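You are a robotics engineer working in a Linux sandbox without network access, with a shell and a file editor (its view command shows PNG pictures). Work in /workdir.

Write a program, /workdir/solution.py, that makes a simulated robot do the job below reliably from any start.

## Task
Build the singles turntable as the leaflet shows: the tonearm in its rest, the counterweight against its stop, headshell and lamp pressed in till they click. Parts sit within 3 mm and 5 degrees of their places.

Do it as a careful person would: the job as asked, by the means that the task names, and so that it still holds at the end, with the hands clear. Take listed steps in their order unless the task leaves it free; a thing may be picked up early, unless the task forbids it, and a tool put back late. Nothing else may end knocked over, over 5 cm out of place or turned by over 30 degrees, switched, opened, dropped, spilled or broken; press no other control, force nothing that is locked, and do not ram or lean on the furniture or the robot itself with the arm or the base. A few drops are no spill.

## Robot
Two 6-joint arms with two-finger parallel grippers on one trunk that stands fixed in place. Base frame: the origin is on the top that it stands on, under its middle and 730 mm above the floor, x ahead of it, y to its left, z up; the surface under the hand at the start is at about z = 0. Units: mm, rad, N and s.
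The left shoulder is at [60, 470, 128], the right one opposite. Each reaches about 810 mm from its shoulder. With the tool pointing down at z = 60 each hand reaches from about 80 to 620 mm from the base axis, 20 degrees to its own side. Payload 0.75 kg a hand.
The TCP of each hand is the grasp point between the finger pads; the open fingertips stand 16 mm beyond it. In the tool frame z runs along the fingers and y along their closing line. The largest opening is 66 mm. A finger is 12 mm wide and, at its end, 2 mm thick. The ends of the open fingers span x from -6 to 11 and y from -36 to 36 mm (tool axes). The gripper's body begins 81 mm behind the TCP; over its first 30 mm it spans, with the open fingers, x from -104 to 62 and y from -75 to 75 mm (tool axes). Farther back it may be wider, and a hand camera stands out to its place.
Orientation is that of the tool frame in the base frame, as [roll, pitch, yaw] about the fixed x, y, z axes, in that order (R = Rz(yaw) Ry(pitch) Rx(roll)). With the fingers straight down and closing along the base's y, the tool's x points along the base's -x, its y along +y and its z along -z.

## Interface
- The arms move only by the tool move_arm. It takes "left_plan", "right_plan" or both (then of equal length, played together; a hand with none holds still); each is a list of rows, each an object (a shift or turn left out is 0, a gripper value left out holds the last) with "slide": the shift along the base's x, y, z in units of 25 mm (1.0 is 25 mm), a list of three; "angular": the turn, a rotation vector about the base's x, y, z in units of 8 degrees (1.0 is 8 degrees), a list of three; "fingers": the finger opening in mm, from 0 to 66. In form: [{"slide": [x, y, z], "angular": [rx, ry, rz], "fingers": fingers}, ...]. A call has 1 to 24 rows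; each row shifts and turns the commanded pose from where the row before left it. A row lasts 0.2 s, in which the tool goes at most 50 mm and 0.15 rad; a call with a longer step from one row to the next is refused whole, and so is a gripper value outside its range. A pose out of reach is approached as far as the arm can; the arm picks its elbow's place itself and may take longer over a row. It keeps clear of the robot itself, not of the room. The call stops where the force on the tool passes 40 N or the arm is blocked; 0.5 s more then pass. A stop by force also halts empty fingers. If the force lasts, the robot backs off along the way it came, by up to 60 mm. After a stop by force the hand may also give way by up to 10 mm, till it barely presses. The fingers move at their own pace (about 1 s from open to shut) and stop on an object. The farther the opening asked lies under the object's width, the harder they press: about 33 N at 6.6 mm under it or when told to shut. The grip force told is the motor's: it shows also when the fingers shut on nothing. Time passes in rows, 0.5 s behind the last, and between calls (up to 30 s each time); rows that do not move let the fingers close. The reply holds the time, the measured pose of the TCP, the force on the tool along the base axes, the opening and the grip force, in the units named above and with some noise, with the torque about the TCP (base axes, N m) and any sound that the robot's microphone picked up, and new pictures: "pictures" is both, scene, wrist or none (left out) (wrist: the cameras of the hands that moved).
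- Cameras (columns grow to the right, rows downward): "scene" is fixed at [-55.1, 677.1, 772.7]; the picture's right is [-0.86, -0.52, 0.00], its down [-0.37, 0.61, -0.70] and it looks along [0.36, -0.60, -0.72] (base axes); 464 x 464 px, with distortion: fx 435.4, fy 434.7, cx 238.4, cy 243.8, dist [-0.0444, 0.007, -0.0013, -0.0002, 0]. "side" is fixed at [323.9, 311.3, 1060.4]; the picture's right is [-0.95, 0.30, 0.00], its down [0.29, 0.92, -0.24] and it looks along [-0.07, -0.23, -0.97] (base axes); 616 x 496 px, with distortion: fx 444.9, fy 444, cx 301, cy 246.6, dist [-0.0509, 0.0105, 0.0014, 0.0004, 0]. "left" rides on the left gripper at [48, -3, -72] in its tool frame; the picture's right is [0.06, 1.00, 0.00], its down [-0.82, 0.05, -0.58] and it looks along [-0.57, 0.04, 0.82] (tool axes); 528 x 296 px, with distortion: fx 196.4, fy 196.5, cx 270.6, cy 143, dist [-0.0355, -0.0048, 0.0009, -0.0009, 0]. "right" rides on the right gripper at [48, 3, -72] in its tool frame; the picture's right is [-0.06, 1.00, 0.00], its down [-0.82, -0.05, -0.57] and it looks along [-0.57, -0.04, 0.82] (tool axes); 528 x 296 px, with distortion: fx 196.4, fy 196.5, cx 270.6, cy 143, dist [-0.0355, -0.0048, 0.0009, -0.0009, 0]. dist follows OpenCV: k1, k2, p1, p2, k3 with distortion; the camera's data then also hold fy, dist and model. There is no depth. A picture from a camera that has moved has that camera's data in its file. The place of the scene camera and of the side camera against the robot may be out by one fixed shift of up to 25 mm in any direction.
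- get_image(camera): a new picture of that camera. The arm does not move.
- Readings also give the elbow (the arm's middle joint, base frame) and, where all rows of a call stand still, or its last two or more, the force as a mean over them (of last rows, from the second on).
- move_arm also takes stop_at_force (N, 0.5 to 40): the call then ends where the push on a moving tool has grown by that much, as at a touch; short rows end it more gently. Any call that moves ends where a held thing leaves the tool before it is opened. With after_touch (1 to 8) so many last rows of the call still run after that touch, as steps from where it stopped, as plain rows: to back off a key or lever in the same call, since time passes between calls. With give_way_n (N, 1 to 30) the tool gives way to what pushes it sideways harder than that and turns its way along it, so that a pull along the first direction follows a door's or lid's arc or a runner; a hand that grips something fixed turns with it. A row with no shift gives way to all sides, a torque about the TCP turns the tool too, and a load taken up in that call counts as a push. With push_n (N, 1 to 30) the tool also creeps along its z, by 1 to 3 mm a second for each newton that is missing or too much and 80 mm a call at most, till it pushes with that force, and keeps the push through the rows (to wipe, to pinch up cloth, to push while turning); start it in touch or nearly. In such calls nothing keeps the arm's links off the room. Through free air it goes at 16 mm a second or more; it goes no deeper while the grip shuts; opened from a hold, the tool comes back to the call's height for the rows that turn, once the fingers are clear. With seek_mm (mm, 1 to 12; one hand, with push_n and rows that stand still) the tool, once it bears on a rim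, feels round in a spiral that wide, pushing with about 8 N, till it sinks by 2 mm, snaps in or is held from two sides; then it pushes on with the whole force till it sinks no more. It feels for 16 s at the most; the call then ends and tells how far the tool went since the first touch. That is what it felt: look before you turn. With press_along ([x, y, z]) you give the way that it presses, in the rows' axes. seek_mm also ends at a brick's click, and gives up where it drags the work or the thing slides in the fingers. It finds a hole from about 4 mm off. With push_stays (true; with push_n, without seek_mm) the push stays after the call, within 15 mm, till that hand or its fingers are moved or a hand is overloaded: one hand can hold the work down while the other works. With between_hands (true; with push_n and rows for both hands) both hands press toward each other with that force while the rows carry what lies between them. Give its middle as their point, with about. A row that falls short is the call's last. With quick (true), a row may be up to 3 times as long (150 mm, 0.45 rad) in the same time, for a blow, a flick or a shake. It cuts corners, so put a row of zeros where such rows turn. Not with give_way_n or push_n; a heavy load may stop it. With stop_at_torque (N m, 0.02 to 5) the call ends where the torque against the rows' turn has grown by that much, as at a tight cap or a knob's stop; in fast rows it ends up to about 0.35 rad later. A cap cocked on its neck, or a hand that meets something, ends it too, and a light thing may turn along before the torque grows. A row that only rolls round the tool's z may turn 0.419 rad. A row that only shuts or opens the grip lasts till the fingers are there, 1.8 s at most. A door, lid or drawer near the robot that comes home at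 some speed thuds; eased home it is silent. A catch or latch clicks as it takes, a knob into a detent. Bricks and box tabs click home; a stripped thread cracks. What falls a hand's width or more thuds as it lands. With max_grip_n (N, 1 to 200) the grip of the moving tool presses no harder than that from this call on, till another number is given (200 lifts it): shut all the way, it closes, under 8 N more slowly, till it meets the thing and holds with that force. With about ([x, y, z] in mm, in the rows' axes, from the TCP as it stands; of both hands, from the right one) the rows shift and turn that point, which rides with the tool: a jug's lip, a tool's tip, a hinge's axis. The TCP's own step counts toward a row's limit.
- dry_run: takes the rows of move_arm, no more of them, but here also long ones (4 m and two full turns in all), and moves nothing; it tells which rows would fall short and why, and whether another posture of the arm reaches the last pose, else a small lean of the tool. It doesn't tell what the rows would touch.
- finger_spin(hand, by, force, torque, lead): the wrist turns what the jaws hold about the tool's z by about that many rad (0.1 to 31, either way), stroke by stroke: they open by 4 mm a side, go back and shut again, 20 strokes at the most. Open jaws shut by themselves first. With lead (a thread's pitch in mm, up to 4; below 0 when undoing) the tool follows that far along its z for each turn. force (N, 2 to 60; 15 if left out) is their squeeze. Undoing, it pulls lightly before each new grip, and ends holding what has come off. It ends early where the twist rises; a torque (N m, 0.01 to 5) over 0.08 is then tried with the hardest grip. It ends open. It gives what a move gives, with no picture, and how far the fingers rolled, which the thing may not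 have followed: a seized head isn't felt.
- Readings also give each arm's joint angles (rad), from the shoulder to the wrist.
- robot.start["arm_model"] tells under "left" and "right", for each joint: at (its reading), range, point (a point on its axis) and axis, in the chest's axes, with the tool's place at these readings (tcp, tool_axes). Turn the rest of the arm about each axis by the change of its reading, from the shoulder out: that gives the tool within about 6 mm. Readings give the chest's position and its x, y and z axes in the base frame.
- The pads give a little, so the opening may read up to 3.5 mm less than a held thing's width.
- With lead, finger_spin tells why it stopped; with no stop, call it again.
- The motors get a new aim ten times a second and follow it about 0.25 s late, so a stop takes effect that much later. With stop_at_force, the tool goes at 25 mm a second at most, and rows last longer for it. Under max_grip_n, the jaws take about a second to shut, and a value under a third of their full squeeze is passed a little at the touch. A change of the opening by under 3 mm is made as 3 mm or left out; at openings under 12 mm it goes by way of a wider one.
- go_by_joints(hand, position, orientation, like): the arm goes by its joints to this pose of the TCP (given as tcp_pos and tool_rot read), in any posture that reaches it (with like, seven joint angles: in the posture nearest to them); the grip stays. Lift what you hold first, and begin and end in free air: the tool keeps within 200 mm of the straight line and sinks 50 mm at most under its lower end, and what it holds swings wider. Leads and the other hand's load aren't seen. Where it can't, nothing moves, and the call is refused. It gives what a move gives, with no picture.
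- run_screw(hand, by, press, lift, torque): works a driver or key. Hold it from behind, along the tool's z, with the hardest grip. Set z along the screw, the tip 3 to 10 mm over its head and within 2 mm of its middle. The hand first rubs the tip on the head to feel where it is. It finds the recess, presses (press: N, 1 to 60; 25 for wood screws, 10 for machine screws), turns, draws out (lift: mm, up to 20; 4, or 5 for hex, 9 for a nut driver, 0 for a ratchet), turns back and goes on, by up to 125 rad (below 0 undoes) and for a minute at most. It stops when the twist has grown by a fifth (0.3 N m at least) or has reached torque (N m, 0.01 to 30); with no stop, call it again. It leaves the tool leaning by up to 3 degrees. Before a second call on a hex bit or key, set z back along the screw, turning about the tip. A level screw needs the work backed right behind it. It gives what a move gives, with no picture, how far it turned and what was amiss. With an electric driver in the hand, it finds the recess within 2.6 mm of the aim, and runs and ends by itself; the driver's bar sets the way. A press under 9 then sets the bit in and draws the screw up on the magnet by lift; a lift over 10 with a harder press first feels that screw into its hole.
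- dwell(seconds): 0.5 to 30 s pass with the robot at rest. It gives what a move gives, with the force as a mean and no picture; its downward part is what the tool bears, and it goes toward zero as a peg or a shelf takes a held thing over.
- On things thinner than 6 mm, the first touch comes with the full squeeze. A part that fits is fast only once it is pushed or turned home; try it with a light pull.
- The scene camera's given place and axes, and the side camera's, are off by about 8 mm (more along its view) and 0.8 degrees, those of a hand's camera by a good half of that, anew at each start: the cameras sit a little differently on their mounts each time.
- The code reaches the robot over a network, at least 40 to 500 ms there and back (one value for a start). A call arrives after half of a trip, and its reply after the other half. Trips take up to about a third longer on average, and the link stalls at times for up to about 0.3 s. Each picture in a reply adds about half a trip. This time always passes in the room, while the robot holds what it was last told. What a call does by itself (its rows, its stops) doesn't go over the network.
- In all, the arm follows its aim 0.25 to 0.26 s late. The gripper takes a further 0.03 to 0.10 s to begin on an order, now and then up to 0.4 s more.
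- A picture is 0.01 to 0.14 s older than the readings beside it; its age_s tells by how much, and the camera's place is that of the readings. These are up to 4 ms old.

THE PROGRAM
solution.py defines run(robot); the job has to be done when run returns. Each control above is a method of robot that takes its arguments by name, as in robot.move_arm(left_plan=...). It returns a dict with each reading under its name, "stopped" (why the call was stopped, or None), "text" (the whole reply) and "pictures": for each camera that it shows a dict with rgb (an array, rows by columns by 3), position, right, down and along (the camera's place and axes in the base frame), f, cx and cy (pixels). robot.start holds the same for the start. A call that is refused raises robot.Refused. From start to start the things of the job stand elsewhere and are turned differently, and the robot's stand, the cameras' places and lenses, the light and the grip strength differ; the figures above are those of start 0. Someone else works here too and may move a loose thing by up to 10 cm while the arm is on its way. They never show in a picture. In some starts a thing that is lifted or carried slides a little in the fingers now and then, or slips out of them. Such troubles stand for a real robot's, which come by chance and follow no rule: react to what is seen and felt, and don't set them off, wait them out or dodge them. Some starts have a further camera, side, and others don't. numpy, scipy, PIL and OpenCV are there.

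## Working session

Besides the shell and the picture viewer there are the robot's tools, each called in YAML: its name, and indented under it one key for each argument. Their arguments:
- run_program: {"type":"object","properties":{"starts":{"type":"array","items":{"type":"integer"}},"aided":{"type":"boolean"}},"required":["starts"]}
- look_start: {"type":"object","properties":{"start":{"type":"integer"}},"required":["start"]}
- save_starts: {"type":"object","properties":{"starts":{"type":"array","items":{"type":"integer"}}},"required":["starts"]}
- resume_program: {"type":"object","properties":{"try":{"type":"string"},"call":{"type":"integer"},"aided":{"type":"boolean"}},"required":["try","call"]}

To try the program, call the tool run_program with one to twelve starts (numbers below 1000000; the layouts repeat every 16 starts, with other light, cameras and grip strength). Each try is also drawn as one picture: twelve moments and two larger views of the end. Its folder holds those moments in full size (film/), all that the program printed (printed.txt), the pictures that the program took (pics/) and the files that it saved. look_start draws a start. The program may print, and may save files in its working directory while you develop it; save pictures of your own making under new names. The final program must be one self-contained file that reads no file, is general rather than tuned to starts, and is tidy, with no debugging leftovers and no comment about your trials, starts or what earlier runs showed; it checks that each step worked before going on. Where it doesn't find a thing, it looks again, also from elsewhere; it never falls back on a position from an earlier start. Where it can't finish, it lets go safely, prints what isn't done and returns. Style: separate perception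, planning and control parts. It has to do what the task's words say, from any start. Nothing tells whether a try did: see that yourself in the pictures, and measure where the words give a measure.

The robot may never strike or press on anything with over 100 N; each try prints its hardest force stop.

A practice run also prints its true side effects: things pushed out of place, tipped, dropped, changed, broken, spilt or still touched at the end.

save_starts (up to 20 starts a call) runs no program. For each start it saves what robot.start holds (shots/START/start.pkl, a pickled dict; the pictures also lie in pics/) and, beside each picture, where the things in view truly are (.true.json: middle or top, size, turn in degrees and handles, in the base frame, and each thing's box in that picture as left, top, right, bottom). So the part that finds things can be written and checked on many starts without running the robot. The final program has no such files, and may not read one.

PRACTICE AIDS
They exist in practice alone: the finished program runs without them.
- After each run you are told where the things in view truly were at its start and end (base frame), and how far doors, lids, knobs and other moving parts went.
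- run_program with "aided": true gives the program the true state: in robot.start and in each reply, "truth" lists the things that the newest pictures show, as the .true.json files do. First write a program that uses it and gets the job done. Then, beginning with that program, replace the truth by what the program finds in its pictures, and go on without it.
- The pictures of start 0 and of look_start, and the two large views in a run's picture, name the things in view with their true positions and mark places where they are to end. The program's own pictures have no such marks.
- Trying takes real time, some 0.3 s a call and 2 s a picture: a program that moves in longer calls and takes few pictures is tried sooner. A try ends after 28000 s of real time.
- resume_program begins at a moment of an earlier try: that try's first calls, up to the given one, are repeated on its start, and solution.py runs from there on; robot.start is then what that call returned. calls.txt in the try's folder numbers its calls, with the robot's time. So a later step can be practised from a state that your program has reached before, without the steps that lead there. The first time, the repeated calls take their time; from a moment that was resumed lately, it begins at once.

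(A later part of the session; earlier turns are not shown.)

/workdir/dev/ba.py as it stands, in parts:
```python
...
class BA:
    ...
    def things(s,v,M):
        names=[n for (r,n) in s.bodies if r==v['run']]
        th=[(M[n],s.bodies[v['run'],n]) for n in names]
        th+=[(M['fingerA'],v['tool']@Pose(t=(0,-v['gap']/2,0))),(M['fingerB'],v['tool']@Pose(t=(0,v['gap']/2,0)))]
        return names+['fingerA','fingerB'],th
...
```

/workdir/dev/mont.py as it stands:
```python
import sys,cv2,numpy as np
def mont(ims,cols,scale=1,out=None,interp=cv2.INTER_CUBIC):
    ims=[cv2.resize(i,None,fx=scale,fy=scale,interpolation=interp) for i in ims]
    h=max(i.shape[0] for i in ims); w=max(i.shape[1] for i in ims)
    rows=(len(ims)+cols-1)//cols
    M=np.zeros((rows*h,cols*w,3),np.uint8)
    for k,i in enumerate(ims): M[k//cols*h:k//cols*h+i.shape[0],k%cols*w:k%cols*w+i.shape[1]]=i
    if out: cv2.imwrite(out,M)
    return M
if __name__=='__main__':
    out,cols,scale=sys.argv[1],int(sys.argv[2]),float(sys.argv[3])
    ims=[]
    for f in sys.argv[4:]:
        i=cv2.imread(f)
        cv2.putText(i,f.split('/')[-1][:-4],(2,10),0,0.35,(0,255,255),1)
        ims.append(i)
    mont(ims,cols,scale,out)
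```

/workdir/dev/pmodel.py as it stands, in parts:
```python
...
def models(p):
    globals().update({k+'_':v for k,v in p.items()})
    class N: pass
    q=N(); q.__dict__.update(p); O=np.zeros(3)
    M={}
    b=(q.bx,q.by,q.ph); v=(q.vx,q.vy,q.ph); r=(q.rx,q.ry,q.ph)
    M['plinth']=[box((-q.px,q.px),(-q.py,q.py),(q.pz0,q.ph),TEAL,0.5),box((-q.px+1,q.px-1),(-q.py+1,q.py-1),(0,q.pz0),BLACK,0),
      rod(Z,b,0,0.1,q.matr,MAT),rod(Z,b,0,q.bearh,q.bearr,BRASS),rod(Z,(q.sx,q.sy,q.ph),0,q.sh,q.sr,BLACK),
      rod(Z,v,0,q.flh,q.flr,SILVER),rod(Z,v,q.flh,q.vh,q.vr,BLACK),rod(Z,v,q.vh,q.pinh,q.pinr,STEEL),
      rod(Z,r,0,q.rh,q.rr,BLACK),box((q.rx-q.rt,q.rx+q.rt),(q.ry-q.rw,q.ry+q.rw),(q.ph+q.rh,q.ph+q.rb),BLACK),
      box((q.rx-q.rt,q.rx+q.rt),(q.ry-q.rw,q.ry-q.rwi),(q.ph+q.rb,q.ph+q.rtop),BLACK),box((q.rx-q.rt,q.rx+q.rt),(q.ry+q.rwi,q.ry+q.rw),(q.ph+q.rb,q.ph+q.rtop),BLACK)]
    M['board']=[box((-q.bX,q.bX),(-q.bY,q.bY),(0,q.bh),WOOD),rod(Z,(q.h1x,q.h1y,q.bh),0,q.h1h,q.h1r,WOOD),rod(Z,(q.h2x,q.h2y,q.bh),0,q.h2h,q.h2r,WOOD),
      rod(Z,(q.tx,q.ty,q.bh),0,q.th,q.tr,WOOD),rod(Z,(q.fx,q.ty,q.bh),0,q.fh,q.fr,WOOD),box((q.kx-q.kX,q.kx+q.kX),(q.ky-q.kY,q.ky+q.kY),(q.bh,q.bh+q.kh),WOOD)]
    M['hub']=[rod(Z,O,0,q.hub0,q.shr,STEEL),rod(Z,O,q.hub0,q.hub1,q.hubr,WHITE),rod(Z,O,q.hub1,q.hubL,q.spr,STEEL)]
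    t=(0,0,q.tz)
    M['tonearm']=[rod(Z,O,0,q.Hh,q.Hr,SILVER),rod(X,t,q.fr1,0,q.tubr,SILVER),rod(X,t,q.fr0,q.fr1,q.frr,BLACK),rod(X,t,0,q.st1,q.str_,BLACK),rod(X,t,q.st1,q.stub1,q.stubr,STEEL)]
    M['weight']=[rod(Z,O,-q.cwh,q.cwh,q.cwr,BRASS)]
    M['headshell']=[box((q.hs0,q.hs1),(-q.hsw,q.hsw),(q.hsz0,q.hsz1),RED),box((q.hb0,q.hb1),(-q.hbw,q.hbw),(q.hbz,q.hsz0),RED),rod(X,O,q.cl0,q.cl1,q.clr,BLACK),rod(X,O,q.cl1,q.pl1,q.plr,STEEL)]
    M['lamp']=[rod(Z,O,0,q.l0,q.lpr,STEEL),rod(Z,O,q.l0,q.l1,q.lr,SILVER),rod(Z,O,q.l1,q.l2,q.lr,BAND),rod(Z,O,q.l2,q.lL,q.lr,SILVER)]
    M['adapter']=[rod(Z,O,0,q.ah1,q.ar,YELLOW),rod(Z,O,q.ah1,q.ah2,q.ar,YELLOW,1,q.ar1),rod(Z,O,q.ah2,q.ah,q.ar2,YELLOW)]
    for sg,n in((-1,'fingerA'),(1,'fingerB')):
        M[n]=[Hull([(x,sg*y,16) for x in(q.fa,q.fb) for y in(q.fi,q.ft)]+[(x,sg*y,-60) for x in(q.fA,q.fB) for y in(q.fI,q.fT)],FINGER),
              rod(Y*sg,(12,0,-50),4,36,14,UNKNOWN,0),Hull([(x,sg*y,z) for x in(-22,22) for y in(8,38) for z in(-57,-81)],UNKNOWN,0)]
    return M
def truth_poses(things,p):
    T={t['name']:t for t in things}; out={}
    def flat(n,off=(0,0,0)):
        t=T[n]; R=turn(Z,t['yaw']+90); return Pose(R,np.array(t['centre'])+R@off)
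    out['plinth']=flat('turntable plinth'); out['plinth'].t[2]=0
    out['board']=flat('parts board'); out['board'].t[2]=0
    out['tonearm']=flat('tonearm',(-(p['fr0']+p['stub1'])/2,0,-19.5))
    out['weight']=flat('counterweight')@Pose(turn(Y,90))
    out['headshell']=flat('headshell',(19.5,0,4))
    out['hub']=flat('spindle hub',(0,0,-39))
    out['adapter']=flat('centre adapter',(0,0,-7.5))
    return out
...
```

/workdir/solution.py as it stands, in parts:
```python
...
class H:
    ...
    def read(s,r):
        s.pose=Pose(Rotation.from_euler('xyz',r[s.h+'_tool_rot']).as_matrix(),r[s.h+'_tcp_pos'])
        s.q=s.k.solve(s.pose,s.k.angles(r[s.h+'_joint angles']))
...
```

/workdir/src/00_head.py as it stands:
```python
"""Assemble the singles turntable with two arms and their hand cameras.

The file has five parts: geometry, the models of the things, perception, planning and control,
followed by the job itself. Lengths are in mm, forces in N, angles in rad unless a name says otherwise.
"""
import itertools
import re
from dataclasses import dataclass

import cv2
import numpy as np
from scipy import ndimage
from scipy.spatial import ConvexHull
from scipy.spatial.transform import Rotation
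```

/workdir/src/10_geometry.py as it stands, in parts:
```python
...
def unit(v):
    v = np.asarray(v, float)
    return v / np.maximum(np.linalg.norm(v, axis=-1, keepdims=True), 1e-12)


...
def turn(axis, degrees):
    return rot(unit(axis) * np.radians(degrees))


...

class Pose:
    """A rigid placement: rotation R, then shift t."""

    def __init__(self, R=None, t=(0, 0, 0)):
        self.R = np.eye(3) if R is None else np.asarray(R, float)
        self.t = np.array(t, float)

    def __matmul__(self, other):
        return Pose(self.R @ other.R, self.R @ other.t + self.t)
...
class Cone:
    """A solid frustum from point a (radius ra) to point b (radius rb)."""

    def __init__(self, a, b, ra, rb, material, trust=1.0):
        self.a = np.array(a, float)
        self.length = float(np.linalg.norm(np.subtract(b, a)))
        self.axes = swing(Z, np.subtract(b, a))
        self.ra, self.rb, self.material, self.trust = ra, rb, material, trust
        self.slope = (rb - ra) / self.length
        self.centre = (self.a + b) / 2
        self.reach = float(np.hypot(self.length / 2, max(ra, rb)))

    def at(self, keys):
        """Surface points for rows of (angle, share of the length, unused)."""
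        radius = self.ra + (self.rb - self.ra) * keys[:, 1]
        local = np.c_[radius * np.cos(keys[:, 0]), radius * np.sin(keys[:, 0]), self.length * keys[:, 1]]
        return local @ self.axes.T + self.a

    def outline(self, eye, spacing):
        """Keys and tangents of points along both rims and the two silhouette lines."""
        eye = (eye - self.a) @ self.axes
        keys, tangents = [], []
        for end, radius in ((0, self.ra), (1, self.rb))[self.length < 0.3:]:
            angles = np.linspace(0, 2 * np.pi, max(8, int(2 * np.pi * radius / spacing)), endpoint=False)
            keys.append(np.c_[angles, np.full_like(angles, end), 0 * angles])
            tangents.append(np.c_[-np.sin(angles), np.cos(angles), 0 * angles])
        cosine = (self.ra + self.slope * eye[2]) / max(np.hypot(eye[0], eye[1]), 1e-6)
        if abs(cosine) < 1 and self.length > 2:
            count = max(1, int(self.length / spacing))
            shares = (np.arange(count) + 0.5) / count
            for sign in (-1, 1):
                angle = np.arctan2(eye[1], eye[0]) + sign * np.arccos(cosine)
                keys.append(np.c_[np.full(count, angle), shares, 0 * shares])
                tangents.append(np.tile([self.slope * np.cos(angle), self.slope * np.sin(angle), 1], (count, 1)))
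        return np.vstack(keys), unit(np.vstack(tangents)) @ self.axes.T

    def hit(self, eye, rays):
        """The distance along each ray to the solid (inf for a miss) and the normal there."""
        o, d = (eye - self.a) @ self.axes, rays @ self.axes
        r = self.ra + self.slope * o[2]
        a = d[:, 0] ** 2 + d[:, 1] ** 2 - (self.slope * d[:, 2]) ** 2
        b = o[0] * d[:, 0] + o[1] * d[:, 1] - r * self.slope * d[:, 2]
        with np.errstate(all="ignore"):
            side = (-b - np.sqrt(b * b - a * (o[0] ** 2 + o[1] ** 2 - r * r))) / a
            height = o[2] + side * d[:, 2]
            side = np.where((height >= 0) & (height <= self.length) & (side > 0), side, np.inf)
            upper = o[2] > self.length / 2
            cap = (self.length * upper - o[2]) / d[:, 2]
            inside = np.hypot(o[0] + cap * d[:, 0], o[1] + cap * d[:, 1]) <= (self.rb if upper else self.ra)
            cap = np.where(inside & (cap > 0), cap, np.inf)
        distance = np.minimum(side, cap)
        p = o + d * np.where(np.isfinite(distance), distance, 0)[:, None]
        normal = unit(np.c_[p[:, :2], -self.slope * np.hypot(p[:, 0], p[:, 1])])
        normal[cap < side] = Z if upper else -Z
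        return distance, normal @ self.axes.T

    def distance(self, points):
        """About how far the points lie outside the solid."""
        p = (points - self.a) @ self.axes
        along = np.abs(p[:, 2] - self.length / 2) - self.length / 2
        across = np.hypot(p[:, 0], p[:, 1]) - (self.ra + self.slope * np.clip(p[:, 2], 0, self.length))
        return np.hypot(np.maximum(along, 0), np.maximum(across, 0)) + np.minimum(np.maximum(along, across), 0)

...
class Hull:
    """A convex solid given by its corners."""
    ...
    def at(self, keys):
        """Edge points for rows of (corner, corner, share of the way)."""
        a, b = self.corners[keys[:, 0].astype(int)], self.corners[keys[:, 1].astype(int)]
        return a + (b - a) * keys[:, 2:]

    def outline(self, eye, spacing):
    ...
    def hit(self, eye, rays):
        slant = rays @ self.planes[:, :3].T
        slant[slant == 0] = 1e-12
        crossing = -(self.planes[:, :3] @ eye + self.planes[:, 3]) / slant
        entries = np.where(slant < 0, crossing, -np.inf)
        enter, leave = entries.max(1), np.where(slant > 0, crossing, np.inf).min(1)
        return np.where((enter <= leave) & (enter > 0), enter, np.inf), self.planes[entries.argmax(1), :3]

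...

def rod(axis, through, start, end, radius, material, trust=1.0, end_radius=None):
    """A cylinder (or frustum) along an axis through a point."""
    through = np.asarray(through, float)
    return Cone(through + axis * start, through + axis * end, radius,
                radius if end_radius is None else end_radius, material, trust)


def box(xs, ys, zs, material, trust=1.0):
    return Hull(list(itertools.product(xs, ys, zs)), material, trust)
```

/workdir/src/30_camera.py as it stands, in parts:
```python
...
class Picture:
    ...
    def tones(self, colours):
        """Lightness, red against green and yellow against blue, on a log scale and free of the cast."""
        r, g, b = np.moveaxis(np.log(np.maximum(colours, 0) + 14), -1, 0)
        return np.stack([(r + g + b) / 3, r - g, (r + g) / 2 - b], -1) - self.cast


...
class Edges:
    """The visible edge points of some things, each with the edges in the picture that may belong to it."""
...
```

View /workdir/runs/010_start4/film.png

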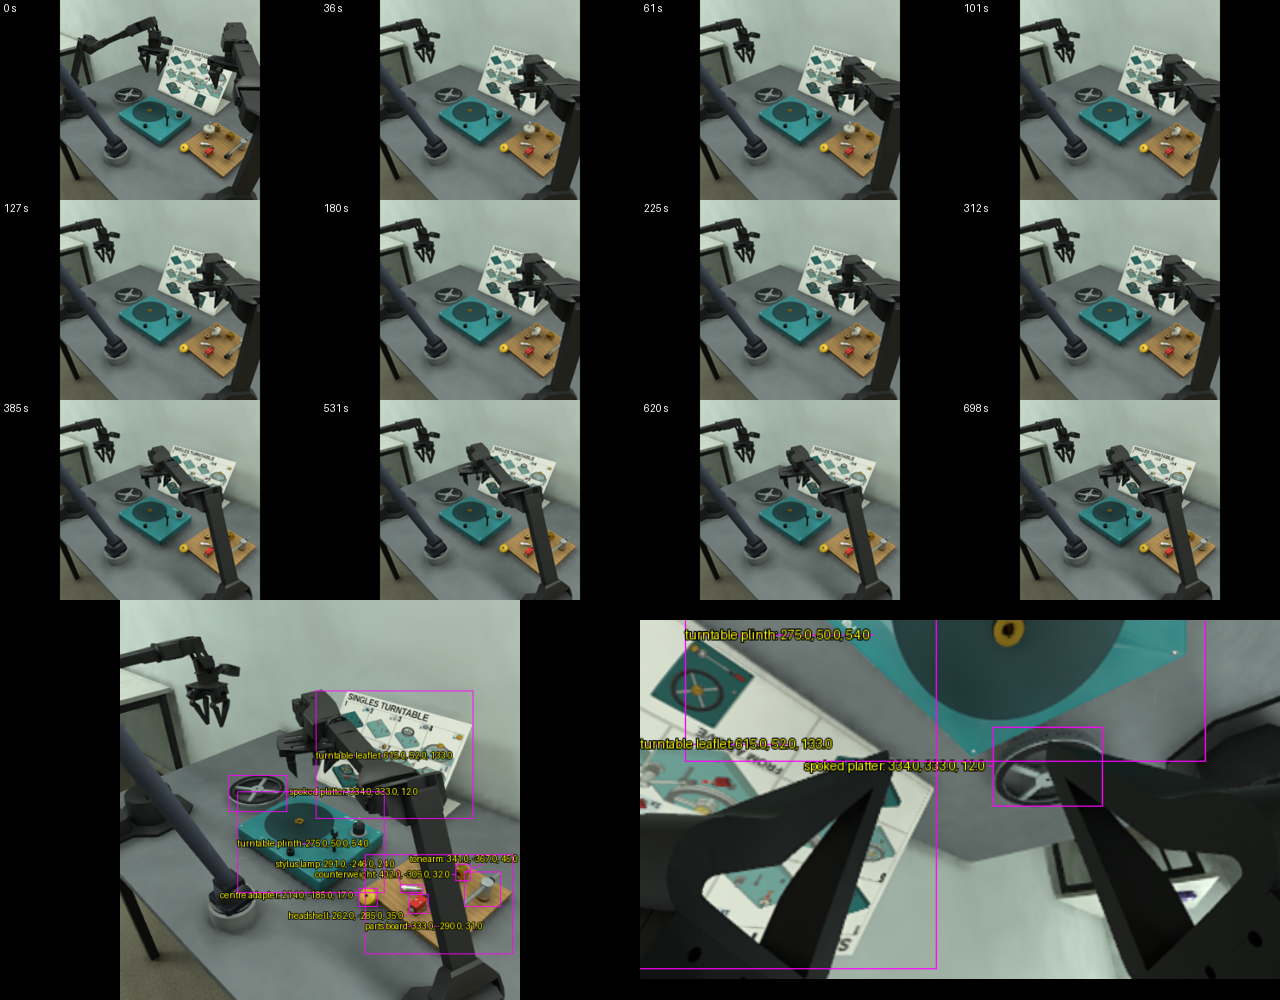

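```bash
cd /workdir && rm dev/b.pkl && python - <<'E'
s=open('src/10_geometry.py').read()
s=s.replace('''    """A solid frustum from point a (radius ra) to point b (radius rb)."""

    def __init__(self, a, b, ra, rb, material, trust=1.0):''','''    """A frustum from point a (radius ra) to point b (radius rb), solid or with a bore."""

    def __init__(self, a, b, ra, rb, material, trust=1.0, bore=0.0):''')
s=s.replace("self.ra, self.rb, self.material, self.trust = ra, rb, material, trust","self.ra, self.rb, self.bore, self.material, self.trust = ra, rb, bore, material, trust")
s=s.replace('''        """Surface points for rows of (angle, share of the length, unused)."""
        radius = self.ra + (self.rb - self.ra) * keys[:, 1]
''','''        """Surface points for rows of (angle, share of the length, whether in the bore)."""
        radius = np.where(keys[:, 2] > 0, self.bore, self.ra + (self.rb - self.ra) * keys[:, 1])
''')
s=s.replace('''        for end, radius in ((0, self.ra), (1, self.rb))[self.length < 0.3:]:
            angles = np.linspace(0, 2 * np.pi, max(8, int(2 * np.pi * radius / spacing)), endpoint=False)
            keys.append(np.c_[angles, np.full_like(angles, end), 0 * angles])
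            tangents.append(np.c_[-np.sin(angles), np.cos(angles), 0 * angles])
''','''        for end, inner, radius in ((0, 0, self.ra), (1, 0, self.rb), (0, 1, self.bore), (1, 1, self.bore)):
            if radius > 0 and (end or self.length > 0.3):
                angles = np.linspace(0, 2 * np.pi, max(8, int(2 * np.pi * radius / spacing)), endpoint=False)
                keys.append(np.c_[angles, np.tile([end, inner], (len(angles), 1))])
                tangents.append(np.c_[-np.sin(angles), np.cos(angles), 0 * angles])
''')
s=s.replace('Keys and tangents of points along both rims and the two silhouette lines.','Keys and tangents of points along the rims and the two silhouette lines.')
a=s.index('        o, d = (eye - self.a) @ self.axes, rays @ self.axes'); b=s.index('    def distance(self, points):\n        """About how far')
s=s[:a]+'''        o, d = (eye - self.a) @ self.axes, rays @ self.axes
        upper = o[2] > self.length / 2
        with np.errstate(all="ignore"):
            side = self._wall(o, d, self.ra, self.slope, -1)
            inner = self._wall(o, d, self.bore, 0, 1) if self.bore else np.inf
            cap = (self.length * upper - o[2]) / d[:, 2]
            radius = np.hypot(o[0] + cap * d[:, 0], o[1] + cap * d[:, 1])
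            cap = np.where((radius >= self.bore) & (radius <= (self.rb if upper else self.ra)) & (cap > 0), cap, np.inf)
        distance = np.minimum(np.minimum(side, inner), cap)
        p = o + d * np.where(np.isfinite(distance), distance, 0)[:, None]
        normal = unit(np.c_[p[:, :2], -self.slope * np.hypot(p[:, 0], p[:, 1])])
        normal[inner < side] *= -1
        normal[cap == distance] = Z if upper else -Z
        return distance, normal @ self.axes.T

    def _wall(self, o, d, radius, slope, sign):
        r = radius + slope * o[2]
        a = d[:, 0] ** 2 + d[:, 1] ** 2 - (slope * d[:, 2]) ** 2
        b = o[0] * d[:, 0] + o[1] * d[:, 1] - r * slope * d[:, 2]
        distance = (sign * np.sqrt(b * b - a * (o[0] ** 2 + o[1] ** 2 - r * r)) - b) / a
        height = o[2] + distance * d[:, 2]
        return np.where((height >= 0) & (height <= self.length) & (distance > 0), distance, np.inf)

'''+s[b:]
s=s.replace('''        across = np.hypot(p[:, 0], p[:, 1]) - (self.ra + self.slope * np.clip(p[:, 2], 0, self.length))
''','''        radius = np.hypot(p[:, 0], p[:, 1])
        across = radius - (self.ra + self.slope * np.clip(p[:, 2], 0, self.length))
        if self.bore:
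            across = np.maximum(across, self.bore - radius)
''')
s=s.replace('''def rod(axis, through, start, end, radius, material, trust=1.0, end_radius=None):''','''def rod(axis, through, start, end, radius, material, trust=1.0, end_radius=None, bore=0.0):''')
s=s.replace("radius if end_radius is None else end_radius, material, trust)","radius if end_radius is None else end_radius, material, trust, bore)")
s=s.replace('''class Pose:''','''def scatter(count, dimensions):
    """Evenly scattered points in the unit cube."""
    return qmc.Halton(dimensions, scramble=False).random(count + 1)[1:]


def directions(count):
    """Unit vectors spread evenly over the sphere."""
    z = 1 - (2 * np.arange(count) + 1) / count
    angles = np.arange(count) * np.pi * (3 - np.sqrt(5))
    return np.c_[np.sqrt(1 - z * z) * np.cos(angles), np.sqrt(1 - z * z) * np.sin(angles), z]


class Pose:''')
s+='''

class Shape:
    """A rigid thing made of solids. A round one is the same at every turn about its z axis."""

    SIDES = directions(80)

    def __init__(self, solids, is_round=False):
        self.solids, self.is_round = solids, is_round
        self.low = np.array([self.lowest(axis) for axis in np.eye(3)])
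        self.high = -np.array([self.lowest(-axis) for axis in np.eye(3)])
        self.centre = (self.low + self.high) / 2
        self.reach = max(-self.lowest(-side) - side @ self.centre for side in self.SIDES)

    def lowest(self, up):
        return min(solid.lowest(up) for solid in self.solids)

    def distance(self, points):
        return np.min([solid.distance(points) for solid in self.solids], 0)

    @cached_property
    def surface(self):
        """Rows of point, normal, material and area, spread over the outside."""
        rows = []
        for solid in self.solids:
            spacing = np.clip(solid.reach / 6, 2.2, 11)
            skin = spacing / 5
            low = np.array([solid.lowest(axis) for axis in np.eye(3)]) - skin
            size = np.array([-solid.lowest(-axis) for axis in np.eye(3)]) + skin - low
            points = low + size * scatter(int(size.prod() / (skin * spacing ** 2)), 3)
            distance = solid.distance(points)
            points, distance = (v[(distance > 0) & (distance < skin)] for v in (points, distance))
            normals = unit(np.stack([solid.distance(points + 0.01 * axis) - distance for axis in np.eye(3)], 1))
            points = points - normals * distance[:, None]
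            outside = self.distance(points + 0.04 * normals) > 0.02
            rows.append(np.c_[points, normals, np.tile([solid.material, spacing ** 2], (len(points), 1))][outside])
        return np.vstack(rows)

    @cached_property
    def points(self):
        """Points on the faces and edges, to test for collisions."""
        edges = [solid.at(solid.outline(solid.centre, np.clip(solid.reach / 6, 3, 8))[0]) for solid in self.solids]
        return np.vstack(edges + [self.surface[::3, :3]])

    @cached_property
    def spots(self):
        """Some surface rows of equal area, and from which of the SIDES each can be seen."""
        surface = self.surface[self.surface[:, 6] != UNKNOWN]
        area = np.cumsum(surface[:, 7])
        count = int(np.clip(6 * self.reach, 160, 420))
        spots = surface[np.searchsorted(area, (np.arange(count) + 0.5) / count * area[-1])]
        spots[:, 7] = area[-1] / count
        seen = []
        for side in self.SIDES:
            eye = self.centre + 3000 * side
            sight = spots[:, :3] + 0.3 * spots[:, 3:6] - eye
            depth = np.min([solid.hit(eye, unit(sight))[0] for solid in self.solids], 0)
            seen.append((depth > np.linalg.norm(sight, axis=1) - 1) | (spots[:, 3:6] @ side < 0.05))
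        return spots, np.array(seen)
'''
open('src/10_geometry.py','w').write(s)
h=open('src/00_head.py').read()
h=h.replace("from dataclasses import dataclass\n","from dataclasses import dataclass\nfrom functools import cached_property\n").replace("import Rotation\n","import Rotation\nfrom scipy.stats import qmc\n")
open('src/00_head.py','w').write(h)
E
cat > src/20_models.py <<'E'
# ======================================================================================
# The things. Each is described in its own frame; the kit's frames have x to its back and z up.
# ======================================================================================

(TABLE, TEAL, MAT, BLACK, SILVER, STEEL, BRASS, WOOD, RED, YELLOW, WHITE, BAND, PAPER, FINGER, UNKNOWN) = range(15)

# For each material: the mean and the spread of its lightness, red against green and yellow against blue.
TONES = np.array([
$TONES])
TONE_MEAN, TONE_SPREAD = TONES[:, :3], TONES[:, 3:]

ORIGIN = np.zeros(3)
DECK = $ph
BEARING = np.array([$bx, $by, DECK])
SOCKET = np.array([$sx, $sy, DECK])
PIVOT = np.array([$vx, $vy, DECK])
REST = np.array([$rx, $ry, DECK])
TUBE = np.array([0, 0, $tz])


def hole(axis, through, radius):
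    """The dark mouth of a hole in a face that looks along the axis."""
    return rod(axis, through, 0, 0.1, radius, BLACK, 0.5)


def block(centre, half_x, half_y, heights, material, trust=1.0):
    x, y, z = centre
    return box((x - half_x, x + half_x), (y - half_y, y + half_y), np.add(heights, z), material, trust)


PLINTH = Shape([
    block(ORIGIN, $px, $py, ($pz0, DECK), TEAL, 0.5),
    block(ORIGIN, 110, 142, (0, $pz0), UNKNOWN, 0),
    rod(Z, BEARING, 0, 0.1, $matr, MAT),
    rod(Z, BEARING, 0, $bearh, $bearr, BRASS),
    hole(Z, BEARING + $bearh * Z, $bearo),
    rod(Z, SOCKET, 0, $sh, $sr, BLACK),
    rod(Z, PIVOT, 0, $flh, $flr, SILVER),
    rod(Z, PIVOT, $flh, $vh, $vr, BLACK),
    rod(Z, PIVOT, $vh, $pinh, $pinr, STEEL),
    rod(Z, REST, 0, $rh, $rr, BLACK),
    block(REST, $rt, $rw, ($rh, $rb), BLACK),
    block(REST + $rm * Y, $rt, $rp, ($rb, $rtop), BLACK),
    block(REST - $rm * Y, $rt, $rp, ($rb, $rtop), BLACK)])

BOARD = Shape([
    block(ORIGIN, $bX, $bY, (0, $bh), WOOD),
    rod(Z, ($h1x, $h1y, 0), $bh, $h1h, $h1r, WOOD),
    hole(Z, ($h1x, $h1y, $h1h), $h1o),
    rod(Z, ($h2x, $h2y, 0), $bh, $h2h, $h2r, WOOD),
    hole(Z, ($h2x, $h2y, $h2h), $h2o),
    rod(Z, ($tx, $ty, 0), $bh, $th, $tr, WOOD, 0.5),
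    rod(Z, ($tx, $ty, 0), $th, 46, 4.5, WOOD, 0),
    block(($fx, $ty, 0), 4, 8, ($bh, 60), UNKNOWN, 0),
    block(($kx, $ky, 0), $kX, $kY, ($bh, $kh), WOOD, 0.5)])

LEAFLET = Shape([
    Hull([(x + back, y, z) for x, z in (($Lx0, 0), ($Lx1, $Lh)) for y in (-$Lw, $Lw) for back in (0, 2)], PAPER, 0.3),
    Hull([(x, y, z) for x, z in ((-75, 0), (100, 0), (85, 215)) for y in (-200, 200)], UNKNOWN, 0)])

HUB = Shape([
    rod(Z, ORIGIN, 0, $hub0, $shr, STEEL),
    rod(Z, ORIGIN, $hub0, $hub1, $hubr, WHITE),
    rod(Z, ORIGIN, $hub1, $hubL, $spr, STEEL)], is_round=True)

PLATTER = Shape([
    rod(Z, ORIGIN, $Pb0, $Pbh, $Pbr, SILVER),
    hole(Z, $Pbh * Z, $Po),
    block(ORIGIN, 77, $Psw, ($Psz0, $Psz1), SILVER),
    block(ORIGIN, $Psw, 77, ($Psz0, $Psz1), SILVER),
    rod(Z, ORIGIN, 0, $Pm0, $Pr, SILVER, 0.3, bore=$Pi),
    rod(Z, ORIGIN, $Pm0, $Ph, $Pmr, BLACK, bore=$Pmi)])

ADAPTER = Shape([
    rod(Z, ORIGIN, 0, $ah1, $ar, YELLOW),
    rod(Z, ORIGIN, $ah1, $ah2, $ar0, YELLOW, end_radius=$ar1),
    rod(Z, ORIGIN, $ah2, $ah, $ar2, YELLOW),
    hole(Z, $ah * Z, $ao),
    hole(-Z, ORIGIN, $ao0)], is_round=True)

TONEARM = Shape([
    rod(Z, ORIGIN, 0, $Hh, $Hr, SILVER),
    rod(X, TUBE, $fr1, 0, $tubr, SILVER),
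    rod(X, TUBE, $fr0, $fr1, $frr, BLACK),
    rod(X, TUBE, 9, $st1, $str, BLACK),
    rod(X, TUBE, $st1, $stub1, $stubr, STEEL)])

WEIGHT = Shape([
    rod(Z, ORIGIN, -$cwh, $cwh, $cwr, BRASS),
    hole(Z, $cwh * Z, $cwo),
    hole(-Z, -$cwh * Z, $cwo)], is_round=True)

HEADSHELL = Shape([
    box(($hs0, $hs1), (-$hsw, $hsw), ($hsz0, $hsz1), RED),
    box(($hb0, $hb1), (-$hbw, $hbw), ($hbz, $hsz0), RED),
    rod(X, ORIGIN, $cl0, $cl1, $clr, BLACK),
    rod(X, ORIGIN, $cl1, $pl1, $plr, STEEL)])

LAMP = Shape([
    rod(Z, ORIGIN, 0, $l0, $lpr, STEEL),
    rod(Z, ORIGIN, $l0, $l1, $lr, SILVER),
    rod(Z, ORIGIN, $l1, $l2, $lbr, BAND),
    rod(Z, ORIGIN, $l2, $lL, $lcr, SILVER)], is_round=True)

SHAPES = {"plinth": PLINTH, "board": BOARD, "leaflet": LEAFLET, "hub": HUB, "platter": PLATTER, "adapter": ADAPTER,
          "tonearm": TONEARM, "weight": WEIGHT, "headshell": HEADSHELL, "lamp": LAMP}

# Where the parts that have a cradle on the board lie in it.
CRADLES = {"tonearm": Pose(t=($tx, $ty, $th)),
           "weight": Pose(turn(Y, 90), (70, -6, 32)),
           "headshell": Pose(t=(-50.5, -5, 39.5))}

# The robot: each finger in the tool's frame when shut, the gripper's body, the mast and an arm's foot.
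FINGERS = [Shape([
    Hull([(x, side * y, 16) for x in (-2.72, 7.1) for y in (0, 1.67)]
         + [(x, side * y, -60) for x in (-30.39, 22.22) for y in (7.74, 35.26)], FINGER),
    rod(side * Y, (12, 0, -50), 4, 36, 14, UNKNOWN, 0),
    box((-22, 22), (side * 8, side * 38), (-81, -57), UNKNOWN, 0)]) for side in (-1, 1)]
GRIPPER = Shape([box((-104, 62), (-75, 75), (-125, -81), UNKNOWN, 0), box((-40, 40), (-40, 40), (-200, -125), UNKNOWN, 0),
                 box((36, 72), (-26, 26), (-100, -64), UNKNOWN, 0)])
MAST = Shape([rod(Z, ORIGIN, 0, 75, 62, UNKNOWN, 0), rod(Z, ORIGIN, 75, 900, 36, UNKNOWN, 0)])
FOOT = Shape([rod(Z, ORIGIN, 0, 25, 125, UNKNOWN, 0), rod(Z, ORIGIN, 25, 150, 85, UNKNOWN, 0)])
E
cat > dev/dims.json <<'E'
{"ph":45.4,"pz0":10.1,"px":116.6,"py":148.8,"bx":6.4,"by":41.2,"matr":91.3,"bearr":11.8,"bearh":4.7,"bearo":4.5,"sx":-96.2,"sy":-33.8,"sr":9.5,"sh":12.3,"vx":71.5,"vy":-104.9,"flr":20.6,"flh":6.5,"vr":14.7,"vh":26.1,"pinr":4.9,"pinh":47,
"rx":-21,"ry":-104.6,"rr":3.7,"rh":47.4,"rw":7.9,"rt":3.8,"rb":51.2,"rm":6.9,"rp":1.0,"rtop":61.6,
"bh":16,"bX":120,"bY":110,"h1x":70.6,"h1y":65.4,"h1r":11.9,"h1h":48.5,"h1o":4.5,"h2x":-4.7,"h2y":65.5,"h2r":12,"h2h":30.3,"h2o":3.5,"tx":55.5,"ty":-75.5,"tr":13,"th":25.6,"fx":-43,"kx":-78.4,"ky":-5,"kX":18.7,"kY":11.7,"kh":23.3,
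"Lx0":-96,"Lx1":94,"Lh":265,"Lw":210,
"hubr":25.2,"hub0":30.8,"hub1":42.5,"spr":3.3,"shr":3.9,"hubL":77.6,
"Pb0":0,"Pbh":23,"Pbr":19,"Po":3.7,"Psw":6,"Psz0":11,"Psz1":21,"Pm0":22,"Pr":87.5,"Pi":72,"Ph":24,"Pmr":86,"Pmi":74,
"ar":18.6,"ah":15,"ah1":10.1,"ar0":18.5,"ar1":14.9,"ah2":13.7,"ar2":12.3,"ao":3.7,"ao0":3.7,
"Hr":13,"Hh":37.5,"tz":29.2,"tubr":4.3,"fr0":-125.8,"fr1":-108.9,"frr":7.8,"st1":19.8,"str":7.7,"stubr":5,"stub1":48.5,
"cwr":15.7,"cwh":10.6,"cwo":5.3,
"hs0":-47.8,"hs1":-9.8,"hsw":9.4,"hsz0":0.7,"hsz1":3.6,"hb0":-43.7,"hb1":-12.1,"hbw":8,"hbz":-15.7,"cl0":-11.2,"cl1":-3.9,"clr":6,"plr":3,"pl1":6.4,
"lr":7.4,"l0":11.4,"l1":34.1,"l2":40.6,"lL":46,"lpr":3,"lbr":7.4,"lcr":7.4}
E
cat > dev/build.py <<'E'
"""python dev/build.py [extra files]: concatenates src/ into solution.py"""
import glob,json,re,sys
NAMES='table teal mat black silver steel brass wood red yellow white band paper finger unknown'.split()
def fill(text,dims=None,digits=1):
    d=dims or json.load(open('/workdir/dev/dims.json')); T=json.load(open('/workdir/dev/tones.json'))
    text=text.replace('$TONES',''.join(('    ('+', '.join('%.2f'%v for v in t).replace('-0.00','0.00')+'),').ljust(50)+'# '+n+'\n' for t,n in zip(T,NAMES)))
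    return re.sub(r'\$(\w+)',lambda m:'%g'%round(d[m[1]],digits) if digits==1 else repr(float(d[m[1]])),text)
def parts(): return [(f,fill(open(f).read()) if 'models' in f else open(f).read()) for f in sorted(glob.glob('/workdir/src/*.py'))]
if __name__=='__main__':
    P=[t.strip('\n') for f,t in parts()]+[open(f).read() for f in sys.argv[1:]]
    open('/workdir/solution.py','w').write(P[0]+'\n\n'+'\n\n\n'.join(P[1:]).rstrip('\n')+'\n')
E
python - <<'E'
import numpy as np,json
def _t(rgb):
    r,g,b=np.log(np.array(rgb,float)+14); return [(r+g+b)/3,r-g,(r+g)/2-b]
_T=[((100,110,115),(.3,.05,.06)),((45,145,150),(.35,.2,.1)),((55,92,98),(.25,.1,.08)),((30,33,36),(.3,.07,.07)),((160,172,176),(.35,.06,.07)),((150,160,160),(.45,.12,.14)),((160,125,25),(.4,.15,.35)),((150,120,78),(.4,.08,.12)),((165,30,35),(.35,.3,.2)),((225,185,35),(.3,.1,.3)),((205,212,195),(.25,.05,.07)),((205,210,160),(.25,.06,.1)),((215,228,215),(.2,.08,.07)),((28,30,30),(.3,.06,.06)),((100,100,100),(1,.5,.5))]
json.dump([list(_t(a))+list(b) for a,b in _T],open('/workdir/dev/tones.json','w'))
E
cat > dev/core.py <<'E'
import pickle,glob,sys,os,json,time
sys.path.insert(0,'/workdir/dev')
import build
from mont import mont
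for _f,_t in build.parts(): exec(compile(_t,_f,'exec'))
np.set_printoptions(precision=2,suppress=True,linewidth=200)
def toolpose(r,h): return Pose(Rotation.from_euler('xyz',r[h+'_tool_rot']).as_matrix(),r[h+'_tcp_pos'])
TRUE={'spoked platter':'platter','spindle hub':'hub','tonearm':'tonearm','centre adapter':'adapter','counterweight':'weight','headshell':'headshell','stylus lamp':'lamp','turntable plinth':'plinth','parts board':'board','turntable leaflet':'leaflet'}
def truth(start):
    out={}
    for f in glob.glob(f'/workdir/shots/{start%16}/pics/*.true.json'):
        for t in json.load(open(f))['things']: out[TRUE[t['name']]]=t
    return out
def draw(pic,things,cam,scale=2,crop=None,label=''):
    e=Edges(pic,things,cam,range(len(things)),3,2.5)
    im=cv2.resize(pic.rgb[:,:,::-1].astype(np.uint8),None,fx=scale,fy=scale,interpolation=cv2.INTER_CUBIC)
    for i,u in enumerate(e.pixel):
        cv2.circle(im,tuple(np.round((u+.5)*scale-.5).astype(int)),1 if scale>1.9 else 0,(255,0,255) if e.sides[i,0]!=e.sides[i,1] else (255,120,0),-1)
    if crop is not None:
        x,y,w,h=crop; x=int(np.clip(x-w/2,0,pic.size[0]-w)*scale); y=int(np.clip(y-h/2,0,pic.size[1]-h)*scale); im=im[y:y+int(h*scale),x:x+int(w*scale)].copy()
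    cv2.putText(im,label,(2,12),0,0.45,(0,255,255))
    return im
E
```

```text
(no output)
```

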